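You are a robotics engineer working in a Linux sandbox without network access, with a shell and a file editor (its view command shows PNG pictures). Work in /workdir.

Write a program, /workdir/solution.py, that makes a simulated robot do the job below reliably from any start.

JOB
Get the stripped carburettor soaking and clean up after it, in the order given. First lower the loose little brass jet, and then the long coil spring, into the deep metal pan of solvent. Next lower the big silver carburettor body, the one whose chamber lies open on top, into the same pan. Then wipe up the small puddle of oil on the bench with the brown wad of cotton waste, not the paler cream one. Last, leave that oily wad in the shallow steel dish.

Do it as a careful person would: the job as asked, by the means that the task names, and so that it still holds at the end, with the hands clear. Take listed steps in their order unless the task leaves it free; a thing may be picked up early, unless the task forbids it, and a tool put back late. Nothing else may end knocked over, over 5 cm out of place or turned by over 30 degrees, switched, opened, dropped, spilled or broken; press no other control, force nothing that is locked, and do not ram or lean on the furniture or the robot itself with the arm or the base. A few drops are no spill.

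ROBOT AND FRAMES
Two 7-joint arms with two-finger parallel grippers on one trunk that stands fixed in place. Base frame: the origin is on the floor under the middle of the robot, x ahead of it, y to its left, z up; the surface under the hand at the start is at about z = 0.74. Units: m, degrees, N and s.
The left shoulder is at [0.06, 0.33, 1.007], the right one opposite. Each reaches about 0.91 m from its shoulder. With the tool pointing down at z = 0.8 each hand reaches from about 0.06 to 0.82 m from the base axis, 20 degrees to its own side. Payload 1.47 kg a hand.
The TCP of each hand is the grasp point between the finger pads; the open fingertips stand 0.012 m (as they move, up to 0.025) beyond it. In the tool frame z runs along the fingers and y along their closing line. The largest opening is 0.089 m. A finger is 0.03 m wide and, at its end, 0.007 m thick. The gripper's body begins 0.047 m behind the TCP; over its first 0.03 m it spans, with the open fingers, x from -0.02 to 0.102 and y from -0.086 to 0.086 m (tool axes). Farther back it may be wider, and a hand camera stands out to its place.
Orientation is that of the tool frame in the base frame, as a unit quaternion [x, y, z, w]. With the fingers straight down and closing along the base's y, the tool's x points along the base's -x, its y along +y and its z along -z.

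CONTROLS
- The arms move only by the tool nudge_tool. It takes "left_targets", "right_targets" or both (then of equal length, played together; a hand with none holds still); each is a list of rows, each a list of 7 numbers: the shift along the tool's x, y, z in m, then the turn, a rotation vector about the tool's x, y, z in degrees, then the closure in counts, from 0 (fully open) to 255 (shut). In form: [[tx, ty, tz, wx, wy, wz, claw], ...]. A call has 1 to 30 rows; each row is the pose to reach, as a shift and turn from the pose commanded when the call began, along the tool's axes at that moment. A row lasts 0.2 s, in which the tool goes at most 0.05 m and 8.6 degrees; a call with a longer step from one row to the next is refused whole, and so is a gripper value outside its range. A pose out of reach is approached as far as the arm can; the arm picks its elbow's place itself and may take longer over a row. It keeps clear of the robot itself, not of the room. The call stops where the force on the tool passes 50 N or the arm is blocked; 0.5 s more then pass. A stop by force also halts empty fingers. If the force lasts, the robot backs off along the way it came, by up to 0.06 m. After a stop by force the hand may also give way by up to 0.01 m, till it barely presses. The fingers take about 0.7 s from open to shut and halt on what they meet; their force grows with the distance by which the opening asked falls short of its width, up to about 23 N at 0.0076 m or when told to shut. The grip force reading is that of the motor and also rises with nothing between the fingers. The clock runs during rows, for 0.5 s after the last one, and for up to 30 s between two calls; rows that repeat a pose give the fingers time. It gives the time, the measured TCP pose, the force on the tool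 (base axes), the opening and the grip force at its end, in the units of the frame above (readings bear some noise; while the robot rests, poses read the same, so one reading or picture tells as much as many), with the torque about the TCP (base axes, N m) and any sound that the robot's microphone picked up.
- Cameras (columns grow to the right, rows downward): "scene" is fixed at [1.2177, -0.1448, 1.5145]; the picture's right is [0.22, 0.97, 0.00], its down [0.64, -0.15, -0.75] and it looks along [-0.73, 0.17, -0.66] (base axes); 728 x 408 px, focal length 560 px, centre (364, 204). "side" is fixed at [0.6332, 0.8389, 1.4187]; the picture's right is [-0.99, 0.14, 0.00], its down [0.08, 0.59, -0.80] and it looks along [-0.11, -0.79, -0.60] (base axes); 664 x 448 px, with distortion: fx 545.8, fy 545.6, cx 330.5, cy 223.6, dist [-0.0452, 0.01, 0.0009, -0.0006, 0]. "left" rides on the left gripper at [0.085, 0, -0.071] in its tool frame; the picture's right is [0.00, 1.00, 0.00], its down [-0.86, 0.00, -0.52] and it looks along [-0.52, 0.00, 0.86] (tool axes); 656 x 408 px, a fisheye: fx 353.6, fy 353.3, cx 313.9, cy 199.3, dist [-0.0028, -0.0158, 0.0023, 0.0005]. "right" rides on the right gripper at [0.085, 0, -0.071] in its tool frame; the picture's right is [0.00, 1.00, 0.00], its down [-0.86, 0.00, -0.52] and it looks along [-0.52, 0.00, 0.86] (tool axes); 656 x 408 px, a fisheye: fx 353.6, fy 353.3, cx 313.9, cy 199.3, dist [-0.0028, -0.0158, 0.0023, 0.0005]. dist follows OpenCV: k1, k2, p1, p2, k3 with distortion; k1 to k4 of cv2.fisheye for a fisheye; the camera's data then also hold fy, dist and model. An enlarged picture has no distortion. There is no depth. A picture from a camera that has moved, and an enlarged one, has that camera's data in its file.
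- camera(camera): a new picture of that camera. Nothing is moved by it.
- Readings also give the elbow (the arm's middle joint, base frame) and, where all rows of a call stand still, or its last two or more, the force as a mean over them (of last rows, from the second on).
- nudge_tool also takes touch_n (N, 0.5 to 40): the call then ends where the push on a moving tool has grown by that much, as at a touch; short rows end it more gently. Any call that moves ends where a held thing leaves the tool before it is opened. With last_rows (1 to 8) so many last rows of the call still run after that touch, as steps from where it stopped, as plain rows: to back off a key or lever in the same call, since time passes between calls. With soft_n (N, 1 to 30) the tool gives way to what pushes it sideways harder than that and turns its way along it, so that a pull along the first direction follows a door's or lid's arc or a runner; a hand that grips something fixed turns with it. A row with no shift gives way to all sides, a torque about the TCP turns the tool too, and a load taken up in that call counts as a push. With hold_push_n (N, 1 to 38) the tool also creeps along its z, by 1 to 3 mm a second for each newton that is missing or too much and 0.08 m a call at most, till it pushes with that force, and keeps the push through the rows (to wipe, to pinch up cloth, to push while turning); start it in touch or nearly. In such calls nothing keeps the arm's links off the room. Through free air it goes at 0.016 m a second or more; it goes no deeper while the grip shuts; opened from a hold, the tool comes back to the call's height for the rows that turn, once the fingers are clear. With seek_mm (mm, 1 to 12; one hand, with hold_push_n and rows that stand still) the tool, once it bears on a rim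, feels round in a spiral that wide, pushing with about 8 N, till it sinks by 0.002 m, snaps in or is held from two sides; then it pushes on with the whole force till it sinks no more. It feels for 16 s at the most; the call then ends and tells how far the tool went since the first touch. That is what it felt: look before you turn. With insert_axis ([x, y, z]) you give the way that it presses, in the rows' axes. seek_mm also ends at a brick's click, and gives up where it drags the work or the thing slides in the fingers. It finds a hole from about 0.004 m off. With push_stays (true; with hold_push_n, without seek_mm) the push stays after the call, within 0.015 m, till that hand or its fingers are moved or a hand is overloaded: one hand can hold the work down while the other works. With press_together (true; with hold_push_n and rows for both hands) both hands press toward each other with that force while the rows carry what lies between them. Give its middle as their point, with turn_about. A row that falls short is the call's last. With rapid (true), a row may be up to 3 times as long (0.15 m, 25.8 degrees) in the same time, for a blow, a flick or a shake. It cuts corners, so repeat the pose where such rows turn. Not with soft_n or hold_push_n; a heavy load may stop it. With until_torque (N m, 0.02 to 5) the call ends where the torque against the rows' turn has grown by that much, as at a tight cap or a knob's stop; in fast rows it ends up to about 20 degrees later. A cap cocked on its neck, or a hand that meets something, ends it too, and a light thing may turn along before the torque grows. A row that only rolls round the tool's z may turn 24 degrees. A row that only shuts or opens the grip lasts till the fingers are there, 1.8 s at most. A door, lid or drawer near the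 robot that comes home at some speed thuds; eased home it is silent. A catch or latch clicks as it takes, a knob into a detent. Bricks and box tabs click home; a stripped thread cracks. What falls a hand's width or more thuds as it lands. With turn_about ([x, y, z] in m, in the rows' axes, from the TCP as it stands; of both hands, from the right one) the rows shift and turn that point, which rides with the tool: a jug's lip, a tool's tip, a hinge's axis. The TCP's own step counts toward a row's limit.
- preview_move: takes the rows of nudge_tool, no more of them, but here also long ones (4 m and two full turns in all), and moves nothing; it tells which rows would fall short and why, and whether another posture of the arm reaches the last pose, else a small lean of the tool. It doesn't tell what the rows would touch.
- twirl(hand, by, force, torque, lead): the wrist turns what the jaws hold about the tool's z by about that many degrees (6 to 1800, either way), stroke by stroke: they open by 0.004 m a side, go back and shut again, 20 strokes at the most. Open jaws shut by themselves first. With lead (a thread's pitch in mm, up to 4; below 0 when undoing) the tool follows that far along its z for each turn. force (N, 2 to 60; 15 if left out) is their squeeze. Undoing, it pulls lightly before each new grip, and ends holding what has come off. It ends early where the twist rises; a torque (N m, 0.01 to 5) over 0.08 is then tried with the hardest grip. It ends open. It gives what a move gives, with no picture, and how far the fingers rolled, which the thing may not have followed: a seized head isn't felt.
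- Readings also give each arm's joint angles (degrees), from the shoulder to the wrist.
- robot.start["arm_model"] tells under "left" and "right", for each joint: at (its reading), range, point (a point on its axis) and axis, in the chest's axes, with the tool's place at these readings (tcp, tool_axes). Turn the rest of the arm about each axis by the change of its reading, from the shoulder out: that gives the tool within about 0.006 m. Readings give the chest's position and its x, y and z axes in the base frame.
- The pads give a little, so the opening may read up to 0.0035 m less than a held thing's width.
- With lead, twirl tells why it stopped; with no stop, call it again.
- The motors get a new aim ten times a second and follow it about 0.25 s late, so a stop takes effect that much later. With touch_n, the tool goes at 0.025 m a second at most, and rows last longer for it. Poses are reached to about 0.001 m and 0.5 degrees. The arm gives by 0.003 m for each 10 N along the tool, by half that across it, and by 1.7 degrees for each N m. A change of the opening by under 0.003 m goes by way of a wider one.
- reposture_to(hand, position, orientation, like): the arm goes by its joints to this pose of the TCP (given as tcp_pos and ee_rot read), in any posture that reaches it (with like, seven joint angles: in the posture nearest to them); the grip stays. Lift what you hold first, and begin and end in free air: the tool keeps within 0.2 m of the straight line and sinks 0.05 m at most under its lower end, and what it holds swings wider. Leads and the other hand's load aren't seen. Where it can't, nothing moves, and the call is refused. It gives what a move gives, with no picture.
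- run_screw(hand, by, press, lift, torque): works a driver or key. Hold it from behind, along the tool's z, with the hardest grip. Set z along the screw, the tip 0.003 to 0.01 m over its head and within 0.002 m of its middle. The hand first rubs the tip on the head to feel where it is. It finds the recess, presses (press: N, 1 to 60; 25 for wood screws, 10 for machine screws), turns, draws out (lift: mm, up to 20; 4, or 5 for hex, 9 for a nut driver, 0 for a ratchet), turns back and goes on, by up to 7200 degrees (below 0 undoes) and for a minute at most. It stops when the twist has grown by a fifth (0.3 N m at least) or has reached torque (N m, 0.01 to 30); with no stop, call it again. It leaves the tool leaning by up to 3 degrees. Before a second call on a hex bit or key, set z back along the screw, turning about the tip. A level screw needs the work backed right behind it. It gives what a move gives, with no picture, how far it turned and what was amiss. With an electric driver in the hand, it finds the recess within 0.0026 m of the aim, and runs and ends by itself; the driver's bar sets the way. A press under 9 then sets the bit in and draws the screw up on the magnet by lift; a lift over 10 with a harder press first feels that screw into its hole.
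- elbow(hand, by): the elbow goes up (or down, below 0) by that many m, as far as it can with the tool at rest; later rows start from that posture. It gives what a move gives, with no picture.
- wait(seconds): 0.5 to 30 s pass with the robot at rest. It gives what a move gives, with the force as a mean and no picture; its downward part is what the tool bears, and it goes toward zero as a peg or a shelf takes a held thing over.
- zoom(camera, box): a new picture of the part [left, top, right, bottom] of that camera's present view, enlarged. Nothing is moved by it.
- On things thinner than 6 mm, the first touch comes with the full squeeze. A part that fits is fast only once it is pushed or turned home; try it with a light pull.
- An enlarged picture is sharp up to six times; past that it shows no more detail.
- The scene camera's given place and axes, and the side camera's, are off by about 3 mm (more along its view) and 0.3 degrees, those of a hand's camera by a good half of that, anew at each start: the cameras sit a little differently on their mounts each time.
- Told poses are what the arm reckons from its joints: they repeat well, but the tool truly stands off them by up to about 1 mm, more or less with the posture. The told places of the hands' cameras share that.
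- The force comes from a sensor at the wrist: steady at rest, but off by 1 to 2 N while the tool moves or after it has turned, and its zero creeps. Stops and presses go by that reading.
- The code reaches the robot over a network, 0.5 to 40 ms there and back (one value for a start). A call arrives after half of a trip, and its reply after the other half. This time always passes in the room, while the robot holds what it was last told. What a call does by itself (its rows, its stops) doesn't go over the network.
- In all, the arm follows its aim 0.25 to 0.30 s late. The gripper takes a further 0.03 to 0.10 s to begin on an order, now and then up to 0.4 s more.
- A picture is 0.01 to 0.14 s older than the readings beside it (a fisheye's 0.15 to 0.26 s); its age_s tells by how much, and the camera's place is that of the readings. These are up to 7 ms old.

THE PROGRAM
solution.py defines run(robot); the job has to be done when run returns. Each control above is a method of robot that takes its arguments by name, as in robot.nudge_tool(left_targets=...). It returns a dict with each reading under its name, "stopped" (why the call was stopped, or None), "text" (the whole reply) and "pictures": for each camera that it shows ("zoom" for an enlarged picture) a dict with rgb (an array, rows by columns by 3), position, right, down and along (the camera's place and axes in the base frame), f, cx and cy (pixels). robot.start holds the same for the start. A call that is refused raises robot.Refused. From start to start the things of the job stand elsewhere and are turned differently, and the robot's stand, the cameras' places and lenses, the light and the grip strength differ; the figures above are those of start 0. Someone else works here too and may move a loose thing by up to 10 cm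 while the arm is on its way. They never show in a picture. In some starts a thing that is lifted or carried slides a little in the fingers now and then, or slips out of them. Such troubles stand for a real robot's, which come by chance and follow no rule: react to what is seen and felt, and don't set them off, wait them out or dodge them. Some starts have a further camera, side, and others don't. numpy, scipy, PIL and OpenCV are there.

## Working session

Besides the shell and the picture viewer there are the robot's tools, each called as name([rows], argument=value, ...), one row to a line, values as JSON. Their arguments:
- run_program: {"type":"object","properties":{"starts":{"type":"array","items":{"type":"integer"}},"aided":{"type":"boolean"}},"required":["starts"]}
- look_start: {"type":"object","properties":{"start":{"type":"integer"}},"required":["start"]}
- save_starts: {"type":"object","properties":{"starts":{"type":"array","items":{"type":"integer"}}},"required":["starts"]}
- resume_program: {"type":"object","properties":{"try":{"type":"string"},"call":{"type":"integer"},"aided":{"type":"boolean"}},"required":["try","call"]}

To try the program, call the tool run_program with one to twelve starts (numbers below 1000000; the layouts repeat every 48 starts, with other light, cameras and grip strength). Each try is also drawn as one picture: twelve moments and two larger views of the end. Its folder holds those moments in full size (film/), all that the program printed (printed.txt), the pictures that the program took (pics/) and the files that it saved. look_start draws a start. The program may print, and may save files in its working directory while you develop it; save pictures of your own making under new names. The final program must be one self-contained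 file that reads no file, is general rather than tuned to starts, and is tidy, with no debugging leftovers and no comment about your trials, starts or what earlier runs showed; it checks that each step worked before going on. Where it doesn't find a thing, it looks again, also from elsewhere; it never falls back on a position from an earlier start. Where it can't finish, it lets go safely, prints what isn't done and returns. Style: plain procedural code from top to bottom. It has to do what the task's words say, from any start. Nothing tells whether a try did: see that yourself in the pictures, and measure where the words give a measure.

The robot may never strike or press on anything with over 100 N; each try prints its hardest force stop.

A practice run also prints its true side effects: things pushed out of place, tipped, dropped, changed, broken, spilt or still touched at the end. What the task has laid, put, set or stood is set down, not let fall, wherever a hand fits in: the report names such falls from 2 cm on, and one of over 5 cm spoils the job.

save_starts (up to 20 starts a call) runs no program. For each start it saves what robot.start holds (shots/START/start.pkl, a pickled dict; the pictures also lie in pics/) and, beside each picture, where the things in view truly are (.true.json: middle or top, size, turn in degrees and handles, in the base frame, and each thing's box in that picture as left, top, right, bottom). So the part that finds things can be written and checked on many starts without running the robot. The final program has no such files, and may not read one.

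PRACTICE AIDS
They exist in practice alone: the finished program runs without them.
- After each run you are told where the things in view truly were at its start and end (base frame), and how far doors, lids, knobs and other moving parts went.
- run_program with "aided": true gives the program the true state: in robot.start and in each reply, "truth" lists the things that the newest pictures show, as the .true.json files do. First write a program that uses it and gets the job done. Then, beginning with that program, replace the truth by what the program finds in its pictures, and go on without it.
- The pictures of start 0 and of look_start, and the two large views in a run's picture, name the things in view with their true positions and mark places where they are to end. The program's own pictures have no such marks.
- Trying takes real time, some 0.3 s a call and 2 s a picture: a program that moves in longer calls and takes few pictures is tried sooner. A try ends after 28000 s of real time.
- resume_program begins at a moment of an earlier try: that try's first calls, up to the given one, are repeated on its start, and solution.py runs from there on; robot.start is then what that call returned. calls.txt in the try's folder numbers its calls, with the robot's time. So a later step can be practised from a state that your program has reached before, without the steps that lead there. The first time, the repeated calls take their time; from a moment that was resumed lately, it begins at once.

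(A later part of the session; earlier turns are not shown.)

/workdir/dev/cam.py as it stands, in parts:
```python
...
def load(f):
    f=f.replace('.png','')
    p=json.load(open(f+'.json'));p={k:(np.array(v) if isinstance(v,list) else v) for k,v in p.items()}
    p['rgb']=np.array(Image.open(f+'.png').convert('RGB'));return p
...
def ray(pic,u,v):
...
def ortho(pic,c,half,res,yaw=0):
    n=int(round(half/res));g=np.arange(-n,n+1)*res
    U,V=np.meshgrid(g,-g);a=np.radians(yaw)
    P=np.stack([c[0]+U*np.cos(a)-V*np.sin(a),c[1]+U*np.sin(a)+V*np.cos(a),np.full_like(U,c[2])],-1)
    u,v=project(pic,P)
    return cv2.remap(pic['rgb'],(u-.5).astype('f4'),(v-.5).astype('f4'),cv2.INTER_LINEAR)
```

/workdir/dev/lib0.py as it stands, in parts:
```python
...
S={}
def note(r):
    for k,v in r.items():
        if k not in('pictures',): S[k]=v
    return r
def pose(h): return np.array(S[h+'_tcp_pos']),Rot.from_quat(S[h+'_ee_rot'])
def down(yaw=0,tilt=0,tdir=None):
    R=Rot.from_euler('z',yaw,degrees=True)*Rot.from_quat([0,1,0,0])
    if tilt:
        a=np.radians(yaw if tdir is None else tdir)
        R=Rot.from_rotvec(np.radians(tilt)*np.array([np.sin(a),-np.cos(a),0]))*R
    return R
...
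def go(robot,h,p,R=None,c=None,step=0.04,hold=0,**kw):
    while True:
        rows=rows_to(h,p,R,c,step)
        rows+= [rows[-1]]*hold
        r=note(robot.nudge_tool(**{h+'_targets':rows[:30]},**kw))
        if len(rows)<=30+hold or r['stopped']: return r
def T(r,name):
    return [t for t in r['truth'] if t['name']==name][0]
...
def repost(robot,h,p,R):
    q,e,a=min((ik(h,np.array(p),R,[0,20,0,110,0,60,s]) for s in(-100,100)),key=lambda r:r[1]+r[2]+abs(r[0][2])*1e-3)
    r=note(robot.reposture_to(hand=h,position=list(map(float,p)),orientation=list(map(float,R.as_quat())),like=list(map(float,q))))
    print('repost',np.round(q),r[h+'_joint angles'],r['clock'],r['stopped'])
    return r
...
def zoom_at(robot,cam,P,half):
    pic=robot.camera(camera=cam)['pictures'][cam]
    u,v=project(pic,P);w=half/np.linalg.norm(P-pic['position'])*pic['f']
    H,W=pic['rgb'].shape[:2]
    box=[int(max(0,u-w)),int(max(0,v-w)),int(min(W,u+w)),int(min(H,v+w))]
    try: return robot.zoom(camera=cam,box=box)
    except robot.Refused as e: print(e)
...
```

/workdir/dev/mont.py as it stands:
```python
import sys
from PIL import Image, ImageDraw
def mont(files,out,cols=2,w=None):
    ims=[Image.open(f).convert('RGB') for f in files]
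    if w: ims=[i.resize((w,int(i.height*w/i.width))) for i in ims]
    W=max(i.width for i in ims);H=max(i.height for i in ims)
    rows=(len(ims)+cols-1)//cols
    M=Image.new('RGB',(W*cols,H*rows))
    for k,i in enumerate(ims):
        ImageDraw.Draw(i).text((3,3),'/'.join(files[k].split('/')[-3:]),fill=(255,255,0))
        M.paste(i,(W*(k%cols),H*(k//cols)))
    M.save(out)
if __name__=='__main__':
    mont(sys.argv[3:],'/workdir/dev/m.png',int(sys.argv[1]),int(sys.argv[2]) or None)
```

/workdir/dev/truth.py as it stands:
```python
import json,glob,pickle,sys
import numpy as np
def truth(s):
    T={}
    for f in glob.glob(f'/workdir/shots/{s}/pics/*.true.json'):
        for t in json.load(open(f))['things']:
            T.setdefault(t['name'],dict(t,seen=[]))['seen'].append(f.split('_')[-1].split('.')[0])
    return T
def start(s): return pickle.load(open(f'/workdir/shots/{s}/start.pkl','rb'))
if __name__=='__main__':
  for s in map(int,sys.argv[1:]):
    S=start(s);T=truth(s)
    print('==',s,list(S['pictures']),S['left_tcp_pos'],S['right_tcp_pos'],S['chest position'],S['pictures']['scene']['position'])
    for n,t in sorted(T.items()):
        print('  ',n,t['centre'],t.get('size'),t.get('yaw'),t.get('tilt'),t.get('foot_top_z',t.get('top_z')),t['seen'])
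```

run_program(starts=[1], aided=true)

```text
start 1: the program ran to its end; ended at 93 s after 65 calls; force stops 0; side effects: none; picture: runs/003_start1/film.png
truly, at the start (base frame, m): main jet middle [0.396, -0.01, 0.743], turned -90.0 degrees; wash pan middle [0.609, 0.39, 0.791], turned -37.0 degrees; slide spring middle [0.371, 0.254, 0.748], turned 46.0 degrees; stripped carburettor middle [0.532, 0.123, 0.785], turned 53.0 degrees; oily cotton waste middle [0.717, -0.084, 0.756]; steel parts dish middle [0.366, -0.214, 0.761], turned 142.0 degrees; choke knob middle [0.565, 0.091, 0.793], slid to 0.0 (shut 0.0, open 0.013); idle screw middle [0.574, 0.139, 0.819], turned to 180.0 degrees (shut 0.0, open 540.0); throttle lever middle [0.574, 0.123, 0.787], turned to -0.0 degrees (shut 0.0, open 75.0)
truly, at the end (base frame, m): main jet middle [0.396, -0.01, 0.743], turned -90.0 degrees; wash pan middle [0.609, 0.39, 0.791], turned -37.0 degrees; slide spring middle [0.371, 0.254, 0.748], turned 46.0 degrees; stripped carburettor middle [0.532, 0.123, 0.785], turned 53.0 degrees; oily cotton waste middle [0.717, -0.084, 0.756]; steel parts dish middle [0.366, -0.214, 0.761], turned 142.0 degrees; pilot jet middle [0.537, 0.129, 0.823], turned 53.0 degrees; idle screw middle [0.574, 0.139, 0.819], turned to 180.0 degrees (shut 0.0, open 540.0); choke knob middle [0.565, 0.091, 0.793], slid to 0.0 (shut 0.0, open 0.013); throttle lever middle [0.574, 0.123, 0.787], turned to -0.0 degrees (shut 0.0, open 75.0); big screwdriver middle [0.657, -0.311, 0.753], turned 33.0 degrees
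truly, parts that move: choke knob slides from 0 (shut) to 13 (open) mm: 0 at the start, 0 to 0 on the way, 0 at the end; idle screw turns from 0 (shut) to 540 (open) degrees: 180 at the start, 180 to 180 on the way, 180 at the end; throttle lever turns from 0 (shut) to 75 (open) degrees: -0 at the start, -0 to -0 on the way, -0 at the end
 tool changed by as much as was asked; the commanded pose now lies on the row's line, as far along as the tool got [0.4002, 0.0997, 0.7653] F [0.0, -0.1, 0.2] T [0.01, 0.01, 0.01] w 0.0269 0.0 [33.5, 11.8, 0.6, 141.5, -0.1, 26.7, 34.1]
60.9 None [0.4001, 0.0998, 0.7653] F [0.1, 0.0, 0.1] T [0.0, 0.02, 0.0] w 0.0269 0.1 [33.5, 11.8, 0.6, 141.5, -0.1, 26.7, 34.1]
210 64.6 stopped in row 7 (left hand): the force on the tool changed by as much as was asked; the commanded pose now lies on the row's line, as far along as the tool got [0.3999, 0.1001, 0.7655] F [-0.1, 0.0, 0.6] T [0.0, -0.03, 0.0] w 0.0157 0.1 [33.4, 11.7, 0.6, 141.6, -0.2, 26.7, 34.1]
65.6 None [0.3998, 0.1001, 0.7655] F [-0.1, -0.1, 0.5] T [0.0, -0.02, -0.01] w 0.0157 0.0 [33.4, 11.7, 0.6, 141.6, -0.2, 26.7, 34.1]
235 69.3 stopped in row 7 (left hand): the force on the tool changed by as much as was asked; the commanded pose now lies on the row's line, as far along as the tool got [0.3997, 0.0998, 0.7651] F [0.2, -0.1, 0.1] T [0.02, -0.01, 0.0] w 0.0056 0.0 [33.4, 11.7, 0.7, 141.6, -0.2, 26.6, 34.2]
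70.3 None [0.3996, 0.0998, 0.7651] F [0.0, 0.1, 0.1] T [0.01, 0.0, 0.0] w 0.0056 0.2 [33.4, 11.7, 0.7, 141.6, -0.2, 26.6, 34.1]
255 74.1 stopped in row 8 (left hand): the force on the tool changed by as much as was asked; the commanded pose now lies on the row's line, as far along as the tool got [0.4001, 0.0994, 0.7646] F [0.0, -0.3, 0.2] T [0.04, 0.0, 0.01] w 0.0 17.8 [33.3, 12.0, 0.8, 141.4, -0.3, 26.6, 34.2]
75.2 None [0.4002, 0.0994, 0.7646] F [0.1, -0.1, 0.2] T [0.02, 0.02, 0.02] w 0.0 17.8 [33.3, 12.0, 0.8, 141.4, -0.2, 26.6, 34.2]
clock: 75.2
left_tcp_pos: [0.4002, 0.0994, 0.7646]
left_ee_rot: [1.0, -0.001, 0.0, 0.001]
left_wrist_force: [0.1, -0.1, 0.2]
left_mean force: [0.03, -0.11, 0.34]
left_torque: [0.02, 0.02, 0.02]
left_grip_width: 0.0
left_grasp_force: 17.8
left_joint angles: [33.3, 12.0, 0.8, 141.4, -0.2, 26.6, 34.2]
left_elbow: [0.153, 0.2679, 1.283]
right_tcp_pos: [0.3501, -0.3498, 1.0499]
right_ee_rot: [1.0, 0.0, -0.001, 0.0]
right_wrist_force: [-0.1, 0.5, 1.1]
right_mean force: [-0.34, 0.47, 0.92]
right_torque: [-0.01, 0.14, -0.05]
right_grip_width: 0.0888
right_grasp_force: 0.0
right_joint angles: [-3.2, -37.1, -0.5, 135.9, -0.4, 81.4, -3.5]
right_elbow: [-0.0751, -0.3231, 1.2719]
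chest position: [0.0001, -0.0, 1.007]
chest axes: [[1.0, 0.0, 0.0], [0.0, 1.0, 0.0], [0.0, 0.0, 1.0]]
repost [ -5. -19.  -2. 146.  39.  63.  62.] [-5.6, -18.3, -1.2, 146.1, 39.4, 63.3, 61.7] 79.0 None
```

```bash
cd /workdir; sed 's/the force on the tool changed.*tool got//' runs/003_start1/printed.txt | head -28 | cut -c1-220; Z=($(ls runs/003_start1/pics/*zoom.png)); echo ${#Z[@]}; python3 dev/mont.py 2 0 ${Z[@]:0:4}; cp dev/m.png dev/m1.png; python3 dev/mont.py 3 500 ${Z[@]:4:5}
```

```text
repost [ -4. -37.  -0. 136.   0.  81.  -4.] [-3.2, -37.1, -0.5, 135.9, -0.3, 81.4, -3.4] 3.8 None
repost [ 18. -12.  -0. 125.   0.  68.  18.] [18.3, -12.2, 0.1, 124.4, 0.0, 68.0, 18.4] 7.8 None
repost [ 41.   6.  -0. 108. -11.  67. -82.] [40.4, 6.0, 0.5, 107.9, -10.9, 67.3, -81.7] 11.0 None
12.2 None [0.4633, 0.0306, 0.8803] F [-0.3, 0.3, 0.4] T [-0.06, -0.05, -0.02] w 0.0888 0.1 [39.5, 12.5, 0.9, 116.6, -13.0, 52.5, -78.4]
repost [ 27.  47.  -0.  44.  -2.  98. -10.] [26.9, 47.7, -0.3, 43.4, -1.6, 98.9, -10.3] 16.1 None
18.0 None [0.6242, 0.0519, 0.88] F [-1.3, 0.9, 0.5] T [-0.14, -0.22, 0.0] w 0.0888 0.1 [26.8, 45.8, 0.1, 63.2, -1.8, 80.8, -9.7]
repost [ 8. 20.  0. 89.  9. 76. 59.] [8.1, 19.6, 0.3, 88.9, 8.9, 76.4, 59.1] 21.8 None
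22.9 None [0.6014, 0.2148, 0.8811] F [-1.0, 1.1, 0.9] T [-0.14, -0.18, 0.06] w 0.0888 0.1 [8.3, 24.2, 0.5, 98.8, 9.7, 62.1, 56.8]
repost [ 19. -20.  -0. 138.   4.  53. 159.] [16.7, -20.0, 1.7, 137.7, 4.7, 52.8, 158.9] 28.1 None
29.2 None [0.4392, 0.1927, 0.8799] F [-0.2, 0.5, 0.0] T [-0.09, -0.05, 0.0] w 0.0888 0.2 [16.3, -11.0, 2.6, 147.2, 6.3, 34.6, 157.0]
repost [ 34. -10.  -0. 131.   0.  59.  34.] [34.8, -10.1, -0.7, 130.8, 0.0, 59.3, 33.9] 33.8 None
0 40.1 stopped in row 13 (left hand):  [0.4005, 0.0996, 0.753] F [-0.3, 0.0, 0.6] T [0.02, -0.07, 0.03] w 0.0888 0.1 [33.9, 14.0, 0.2, 141.4, 0.0, 24.6, 34.0]
41.1 None [0.4008, 0.0995, 0.7531] F [-0.1, 0.0, 0.4] T [0.02, -0.04, 0.02] w 0.0888 0.0 [33.8, 14.0, 0.2, 141.3, 0.1, 24.7, 33.9]
50 45.5 stopped in row 10 (left hand):  [0.3999, 0.1, 0.7585] F [0.1, 0.0, 0.3] T [-0.04, 0.0, 0.0] w 0.072 0.6 [33.7, 12.9, 0.3, 141.6, 0.0, 25.5, 34.0]
46.5 None [0.3999, 0.1001, 0.7585] F [0.1, 0.0, 0.2] T [-0.02, 0.01, 0.0] w 0.072 0.2 [33.7, 12.9, 0.3, 141.6, 0.0, 25.5, 34.0]
100 50.4 stopped in row 8 (left hand):  [0.3996, 0.1005, 0.7624] F [-0.1, 0.2, 0.5] T [-0.01, -0.01, -0.01] w 0.0536 0.0 [33.6, 12.2, 0.4, 141.6, 0.0, 26.2, 34.0]
51.4 None [0.3997, 0.1004, 0.7624] F [-0.1, 0.0, 0.0] T [0.01, -0.01, -0.01] w 0.0536 0.1 [33.6, 12.2, 0.4, 141.6, 0.0, 26.2, 34.0]
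150 55.2 stopped in row 7 (left hand):  [0.4006, 0.0998, 0.7646] F [0.0, -0.1, 0.4] T [0.02, -0.03, -0.01] w 0.0368 0.1 [33.5, 11.9, 0.5, 141.4, -0.1, 26.6, 34.0]
56.2 None [0.4006, 0.0998, 0.7646] F [0.1, 0.0, 0.2] T [0.0, 0.0, -0.02] w 0.0368 0.1 [33.5, 11.9, 0.5, 141.4, -0.1, 26.6, 34.0]
180 59.9 stopped in row 7 (left hand):  [0.4002, 0.0997, 0.7653] F [0.0, -0.1, 0.2] T [0.01, 0.01, 0.01] w 0.0269 0.0 [33.5, 11.8, 0.6, 141.5, -0.1, 26.7, 34.1]
60.9 None [0.4001, 0.0998, 0.7653] F [0.1, 0.0, 0.1] T [0.0, 0.02, 0.0] w 0.0269 0.1 [33.5, 11.8, 0.6, 141.5, -0.1, 26.7, 34.1]
210 64.6 stopped in row 7 (left hand):  [0.3999, 0.1001, 0.7655] F [-0.1, 0.0, 0.6] T [0.0, -0.03, 0.0] w 0.0157 0.1 [33.4, 11.7, 0.6, 141.6, -0.2, 26.7, 34.1]
65.6 None [0.3998, 0.1001, 0.7655] F [-0.1, -0.1, 0.5] T [0.0, -0.02, -0.01] w 0.0157 0.0 [33.4, 11.7, 0.6, 141.6, -0.2, 26.7, 34.1]
235 69.3 stopped in row 7 (left hand):  [0.3997, 0.0998, 0.7651] F [0.2, -0.1, 0.1] T [0.02, -0.01, 0.0] w 0.0056 0.0 [33.4, 11.7, 0.7, 141.6, -0.2, 26.6, 34.2]
70.3 None [0.3996, 0.0998, 0.7651] F [0.0, 0.1, 0.1] T [0.01, 0.0, 0.0] w 0.0056 0.2 [33.4, 11.7, 0.7, 141.6, -0.2, 26.6, 34.1]
255 74.1 stopped in row 8 (left hand):  [0.4001, 0.0994, 0.7646] F [0.0, -0.3, 0.2] T [0.04, 0.0, 0.01] w 0.0 17.8 [33.3, 12.0, 0.8, 141.4, -0.3, 26.6, 34.2]
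75.2 None [0.4002, 0.0994, 0.7646] F [0.1, -0.1, 0.2] T [0.02, 0.02, 0.02] w 0.0 17.8 [33.3, 12.0, 0.8, 141.4, -0.2, 26.6, 34.2]
clock: 75.2
9
```

View /workdir/dev/m1.png

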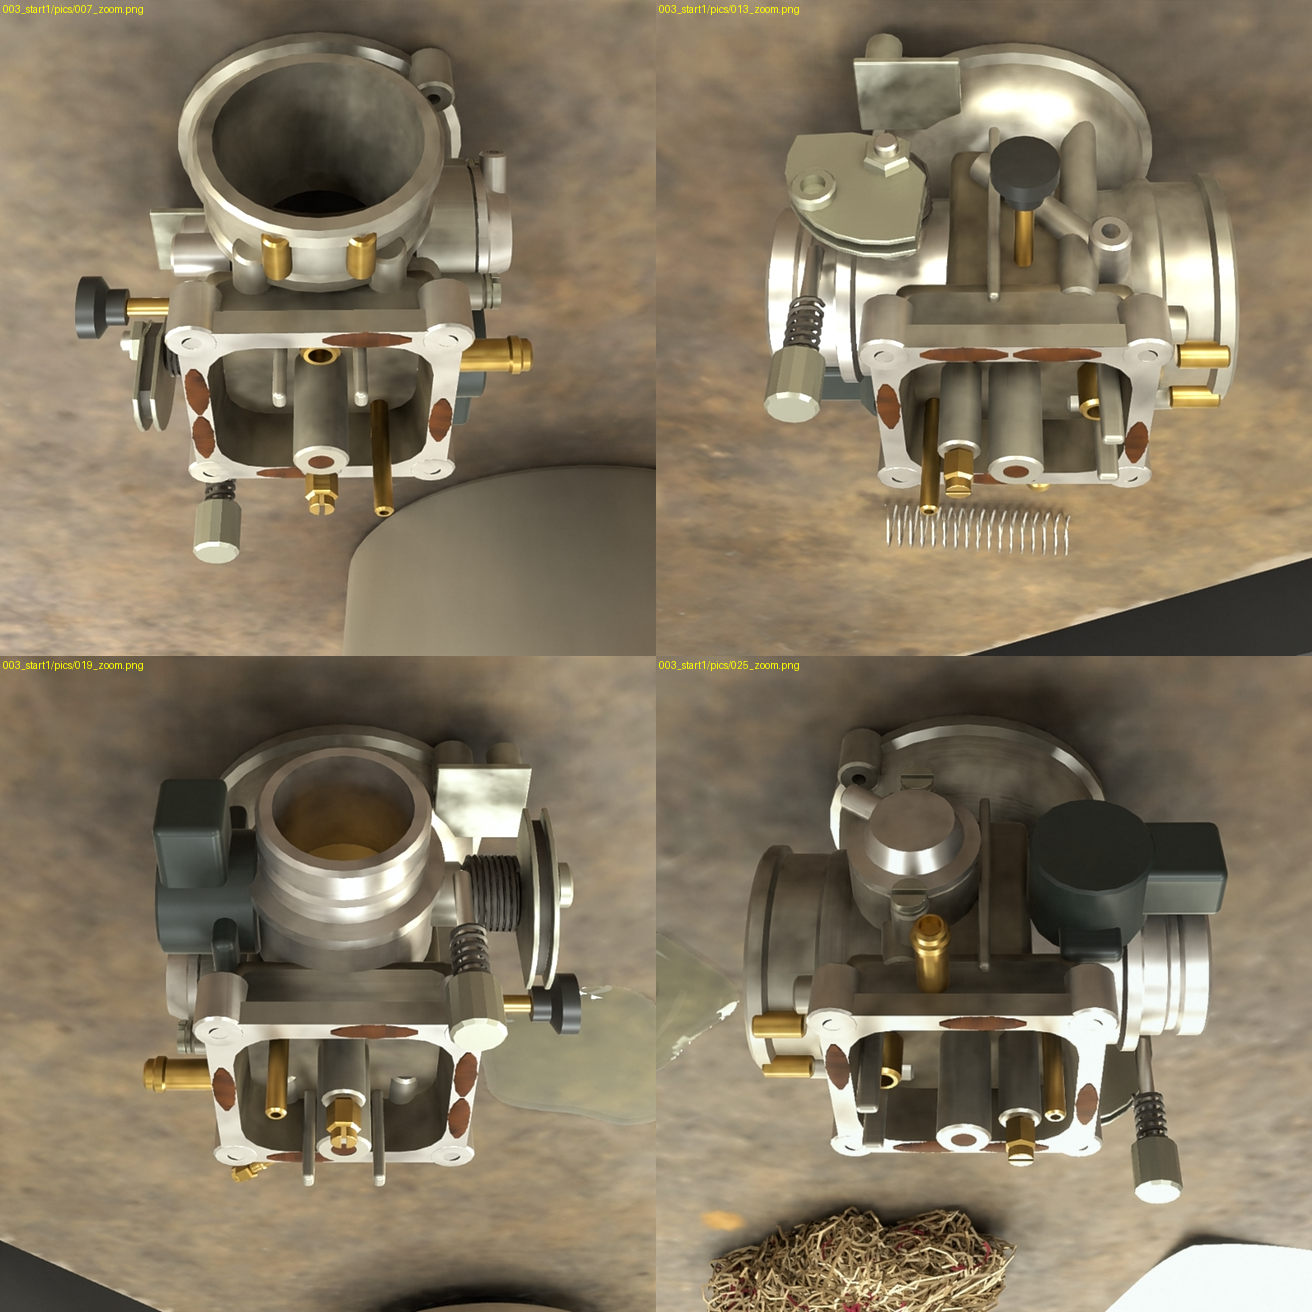

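View /workdir/dev/m.png

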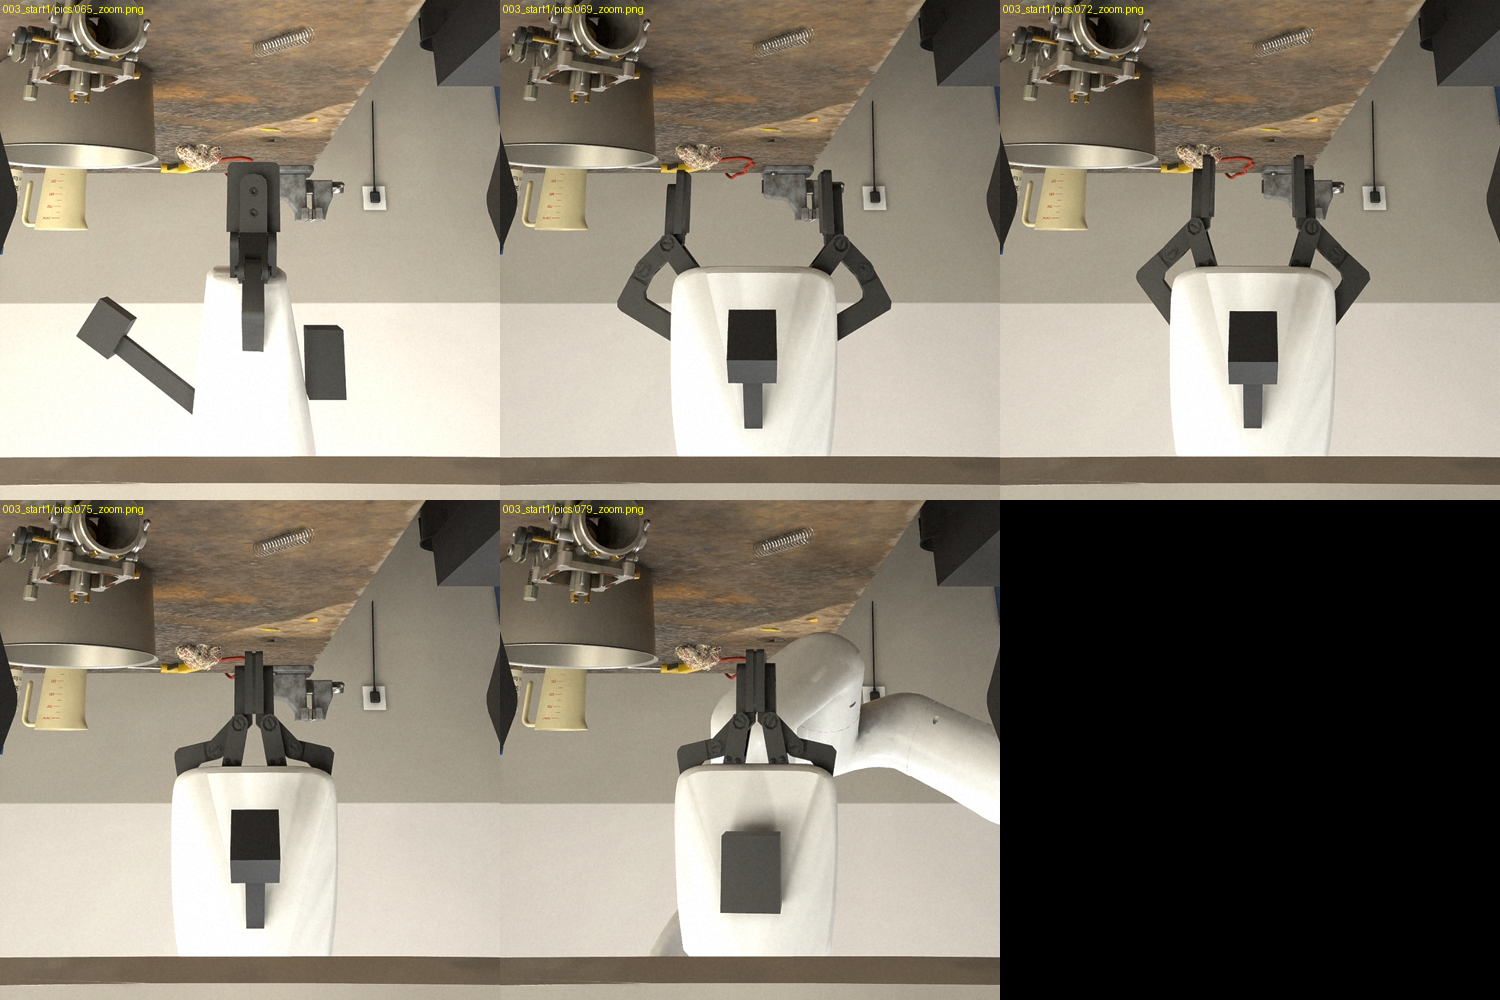

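```bash
cd /workdir; cat >> dev/lib0.py <<'E'
def brief(r,h): print(r['clock'],(r['stopped'] or '-')[:22],r[h+'_tcp_pos'],'F',r[h+'_wrist_force'],'T',r[h+'_torque'],'w',r[h+'_grip_width'],r[h+'_grasp_force'])
def ext(w): return np.interp(w,[0,.0157,.027,.0368,.0536,.072,.0888],[.0246,.0255,.0253,.0246,.0224,.0185,.013])
def counts(w): return int(np.interp(w,[0,.0056,.0157,.0269,.0368,.0536,.072,.0888],[250,235,210,180,150,100,50,0]))
E
cat dev/lib0.py > solution.py; cat >> solution.py <<'E'
def run(robot):
    note(robot.start)
    st=robot.start
    c=T(st,'stripped carburettor');carb=np.array(c['centre']);cy=c['yaw']
    Rc=Rot.from_euler('z',cy,degrees=True)
    def C(x,y,z): return np.r_[carb[:2],0]+Rc.apply([x,y,z])
    repost(robot,'right',[0.35,-0.35,1.05],down(180))
    repost(robot,'left',[0.45,0.2,1.0],down(180))
    h='left'
    def probe(tag,x,y,yaw,w):
        go(robot,h,C(x,y,0.875),down(cy+yaw),c=counts(w),hold=3)
        go(robot,h,C(x,y,0.836+ext(w)))
        r=go(robot,h,C(x,y,0.785+ext(w)),step=0.002,touch_n=1.5)
        print(tag,x,y,w,'tip z',round(r['left_tcp_pos'][2]-ext(w),4),end=' ');brief(r,h)
        go(robot,h,C(x,y,0.875))
    probe('acrossY',-0.0058,0,180,0.07)
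    probe('acrossY',-0.0058,-0.008,180,0.085)
    probe('acrossY',-0.035,0,180,0.075)
    probe('inlet',-0.0125,0.041,180,0.0)
    probe('tps',0.012,0.041,180,0.0)
    probe('choke',-0.012,-0.039,180,0.0)
    probe('chamber',-0.008,-0.014,180,0.0)
    probe('acrossX',-0.0058,0.002,90,0.07)
    probe('vent',-0.046,0.0,90,0.0)
    probe('spigot',0.036,0.0,90,0.0)
    go(robot,h,C(-0.0058,0,0.875),down(cy+180),c=counts(0.07),hold=3)
    r=go(robot,h,C(-0.0058,0,0.8065+ext(0.055)),step=0.005,touch_n=2);brief(r,h)
    r=go(robot,h,pose(h)[0],c=255,hold=2);brief(r,h)
    r=go(robot,h,pose(h)[0]+[0,0,0.03],step=0.005,hold=3);brief(r,h)
    zoom_at(robot,'left',pose(h)[0],0.07)
    r=note(robot.wait(seconds=1));brief(r,h)
    r=go(robot,h,pose(h)[0]+[0,0,0.1],step=0.02,hold=3);brief(r,h)
    pan=np.array(T(st,'wash pan')['centre'])
    r=go(robot,h,[*pan[:2],pose(h)[0][2]],step=0.03,hold=3);brief(r,h)
    zoom_at(robot,'left',pose(h)[0],0.07)
    r=go(robot,h,[*pan[:2],0.86],step=0.02,hold=3);brief(r,h)
    r=go(robot,h,[*pan[:2],0.82],step=0.002,touch_n=3);brief(r,h)
    r=note(robot.wait(seconds=1));brief(r,h)
    r=go(robot,h,pose(h)[0],c=counts(0.075),hold=3);brief(r,h)
    r=go(robot,h,[*pan[:2],0.97],step=0.02);brief(r,h)
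    zoom_at(robot,'left',pan,0.12)
    zoom_at(robot,'side',pan,0.12)
E
```

```text
(no output)
```

run_program(starts=[1], aided=true)

```text
start 1: the program ran to its end; ended at 105 s after 62 calls; force stops 0; side effects: none; picture: runs/004_start1/film.png
truly, at the start (base frame, m): main jet middle [0.396, -0.01, 0.743], turned -90.0 degrees; wash pan middle [0.609, 0.39, 0.791], turned -37.0 degrees; slide spring middle [0.371, 0.254, 0.748], turned 46.0 degrees; stripped carburettor middle [0.532, 0.123, 0.785], turned 53.0 degrees; oily cotton waste middle [0.717, -0.084, 0.756]; steel parts dish middle [0.366, -0.214, 0.761], turned 142.0 degrees; choke knob middle [0.565, 0.091, 0.793], slid to 0.0 (shut 0.0, open 0.013); idle screw middle [0.574, 0.139, 0.819], turned to 180.0 degrees (shut 0.0, open 540.0); throttle lever middle [0.574, 0.123, 0.787], turned to -0.0 degrees (shut 0.0, open 75.0)
truly, at the end (base frame, m): main jet middle [0.396, -0.01, 0.743], turned -90.0 degrees; wash pan middle [0.609, 0.39, 0.791], turned -37.0 degrees; slide spring middle [0.371, 0.254, 0.748], turned 46.0 degrees; stripped carburettor middle [0.611, 0.395, 0.789], turned 53.0 degrees; oily cotton waste middle [0.717, -0.084, 0.756]; steel parts dish middle [0.366, -0.214, 0.761], turned 142.0 degrees; pilot jet middle [0.615, 0.401, 0.827], turned 53.0 degrees; idle screw middle [0.653, 0.411, 0.823], turned to 180.0 degrees (shut 0.0, open 540.0); throttle lever middle [0.652, 0.395, 0.791], turned to -0.0 degrees (shut 0.0, open 75.0); pebble middle [0.562, 0.597, 0.742], turned -40.0 degrees; sweet wrapper middle [0.583, 0.609, 0.74], its own corners [[0.561, 0.606, 0.74], [0.599, 0.595, 0.74], [0.605, 0.612, 0.74], [0.566, 0.624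, 0.74]], 100% lying open; big screwdriver middle [0.657, -0.311, 0.753], turned 33.0 degrees
truly, parts that move: choke knob slides from 0 (shut) to 13 (open) mm: 0 at the start, 0 to 0 on the way, 0 at the end; idle screw turns from 0 (shut) to 540 (open) degrees: 180 at the start, 180 to 180 on the way, 180 at the end; throttle lever turns from 0 (shut) to 75 (open) degrees: -0 at the start, -0 to -0 on the way, -0 at the end
.  -0. 125.   0.  68.  18.] [21.1, -12.1, -2.5, 124.3, -0.6, 68.0, 19.1] 7.7 None
acrossY -0.0058 0 0.07 tip z 0.8119 14.4 stopped in row 15 (lef [0.5289, 0.1181, 0.8308] F [0.2, 0.3, 0.7] T [-0.02, 0.04, 0.0] w 0.0701 0.3
acrossY -0.0058 -0.008 0.085 tip z 0.8119 20.9 stopped in row 14 (lef [0.5347, 0.1134, 0.8261] F [0.1, 0.1, 0.6] T [-0.01, 0.06, 0.0] w 0.0851 0.4
acrossY -0.035 0 0.075 tip z 0.7891 29.8 stopped in row 26 (lef [0.5107, 0.0946, 0.8066] F [-0.5, 0.0, 0.1] T [0.04, 0.06, 0.02] w 0.0752 0.3
inlet -0.0125 0.041 0.0 tip z 0.8124 36.4 stopped in row 14 (lef [0.4921, 0.1375, 0.837] F [-0.2, 0.1, 0.5] T [0.02, 0.0, 0.0] w 0.0024 0.2
tps 0.012 0.041 0.0 tip z 0.8106 42.8 stopped in row 15 (lef [0.5065, 0.1574, 0.8352] F [-0.2, 0.0, 0.3] T [0.01, -0.03, -0.01] w 0.0024 0.1
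choke -0.012 -0.039 0.0 tip z 0.8104 49.7 stopped in row 15 (lef [0.5559, 0.09, 0.835] F [0.1, 0.1, 0.2] T [0.0, 0.03, 0.01] w 0.0024 0.0
chamber -0.008 -0.014 0.0 tip z 0.8286 54.6 stopped in row 6 (left [0.5378, 0.1082, 0.8532] F [0.1, -0.2, 0.2] T [0.01, -0.02, 0.0] w 0.0024 0.1
acrossX -0.0058 0.002 0.07 tip z 0.8101 63.3 stopped in row 16 (lef [0.5274, 0.12, 0.829] F [-0.2, 0.5, 0.4] T [-0.05, 0.0, -0.02] w 0.0696 0.0
vent -0.046 0.0 0.0 tip z 0.8105 69.9 stopped in row 15 (lef [0.5042, 0.0862, 0.8351] F [-0.2, 0.1, 0.6] T [0.0, -0.01, 0.0] w 0.0013 0.0
spigot 0.036 0.0 0.0 tip z 0.8105 76.7 stopped in row 15 (lef [0.5538, 0.1518, 0.8351] F [0.0, 0.2, 0.6] T [-0.02, 0.02, -0.02] w 0.0013 0.0
83.8 stopped in row 10 (lef [0.5289, 0.1187, 0.831] F [-0.2, 0.1, 0.8] T [0.02, 0.02, 0.0] w 0.0696 0.3
85.4 - [0.5301, 0.118, 0.8342] F [1.5, -1.1, 4.2] T [0.02, 0.13, 0.0] w 0.0547 21.6
87.9 - [0.5283, 0.1188, 0.8603] F [-0.2, -0.1, -4.7] T [0.0, -0.02, 0.0] w 0.0547 21.7
89.5 - [0.5285, 0.1187, 0.861] F [-0.1, -0.1, -4.6] T [-0.01, -0.02, -0.01] w 0.0547 21.8
91.7 - [0.5281, 0.119, 0.9605] F [0.1, 0.0, -4.7] T [-0.03, 0.03, -0.01] w 0.0547 21.9
94.8 - [0.6087, 0.3897, 0.9618] F [-0.1, 0.1, -4.5] T [-0.04, -0.01, -0.01] w 0.0547 21.8
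97.3 - [0.6083, 0.3896, 0.8604] F [0.1, 0.1, -4.3] T [-0.04, 0.03, -0.01] w 0.0547 21.9
100.2 stopped in row 12 (lef [0.6086, 0.3902, 0.8411] F [0.3, 0.0, -2.6] T [-0.03, -0.05, 0.01] w 0.0547 21.9
101.8 - [0.6087, 0.3903, 0.8412] F [-0.1, 0.3, -2.5] T [-0.06, -0.01, 0.01] w 0.0547 21.8
103.3 - [0.6087, 0.3903, 0.8411] F [-0.1, 0.1, 0.3] T [-0.02, -0.01, 0.0] w 0.0749 0.1
105.3 - [0.6089, 0.3903, 0.97] F [0.0, 0.3, -0.2] T [-0.06, 0.0, 0.01] w 0.0749 0.0
```

```bash
cd /workdir; Z=($(ls runs/004_start1/pics/*zoom.png)); python3 dev/mont.py 2 0 ${Z[@]:0:4}
```

```text
(no output)
```

View /workdir/dev/m.png

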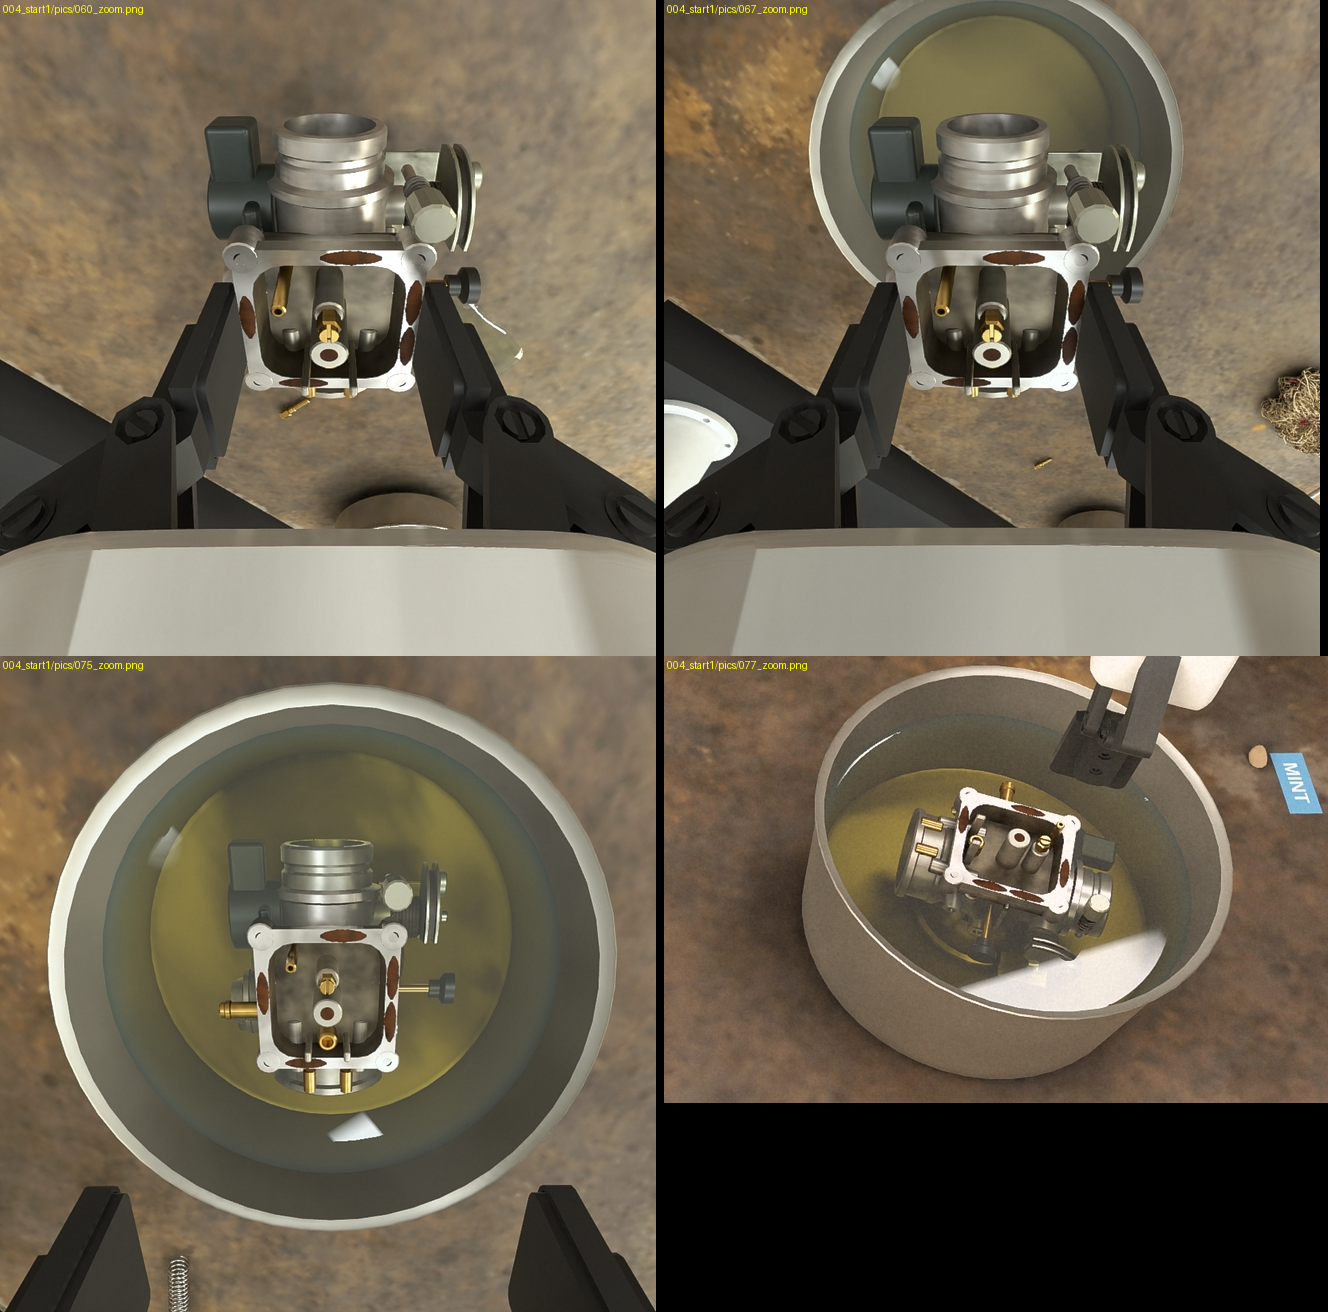

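```bash
cd /workdir/dev; python3 -c "
from cam import *
from truth import *
p=load('../runs/004_start1/pics/075_zoom')
print(p['position'])
for nm,z,a,b in(('rim out',.842,(48,945-656),(616,945-656)),('rim in',.842,(64,945-656),(598,945-656)),('floor',.744,(151,930-656),(511,930-656)),('level',.79,(103,940-656),(560,940-656)),('level',.80,(103,940-656),(560,940-656))):
    P=[p['position']+ray(p,*q)*(z-p['position'][2])/ray(p,*q)[2] for q in(a,b)]
    print(nm,np.linalg.norm(P[0]-P[1])/2,(P[0]+P[1])/2)
rows=[]
for s0 in range(0,20,5):
  row=[]
  for s in range(s0,s0+5):
    j=np.array(truth(s)['main jet']['centre']);S=start(s)
    row.append(ortho(S['pictures']['right'],[j[0]+.12,j[1]-.01,.74],.075,.0005,-90))
  rows.append(np.hstack(row))
Image.fromarray(np.vstack(rows)).save('m.png')
"
```

```text
[0.6596 0.4577 1.0414]
rim out 0.09615509628185594 [0.62820614 0.41358693 0.842     ]
rim in 0.09040002666707679 [0.62794499 0.41378239 0.842     ]
floor 0.08971926446846701 [0.61689703 0.39813384 0.744     ]
level 0.09711516392221937 [0.62115007 0.40388308 0.79      ]
level 0.09325219001918762 [0.6226795  0.40602377 0.8       ]
```

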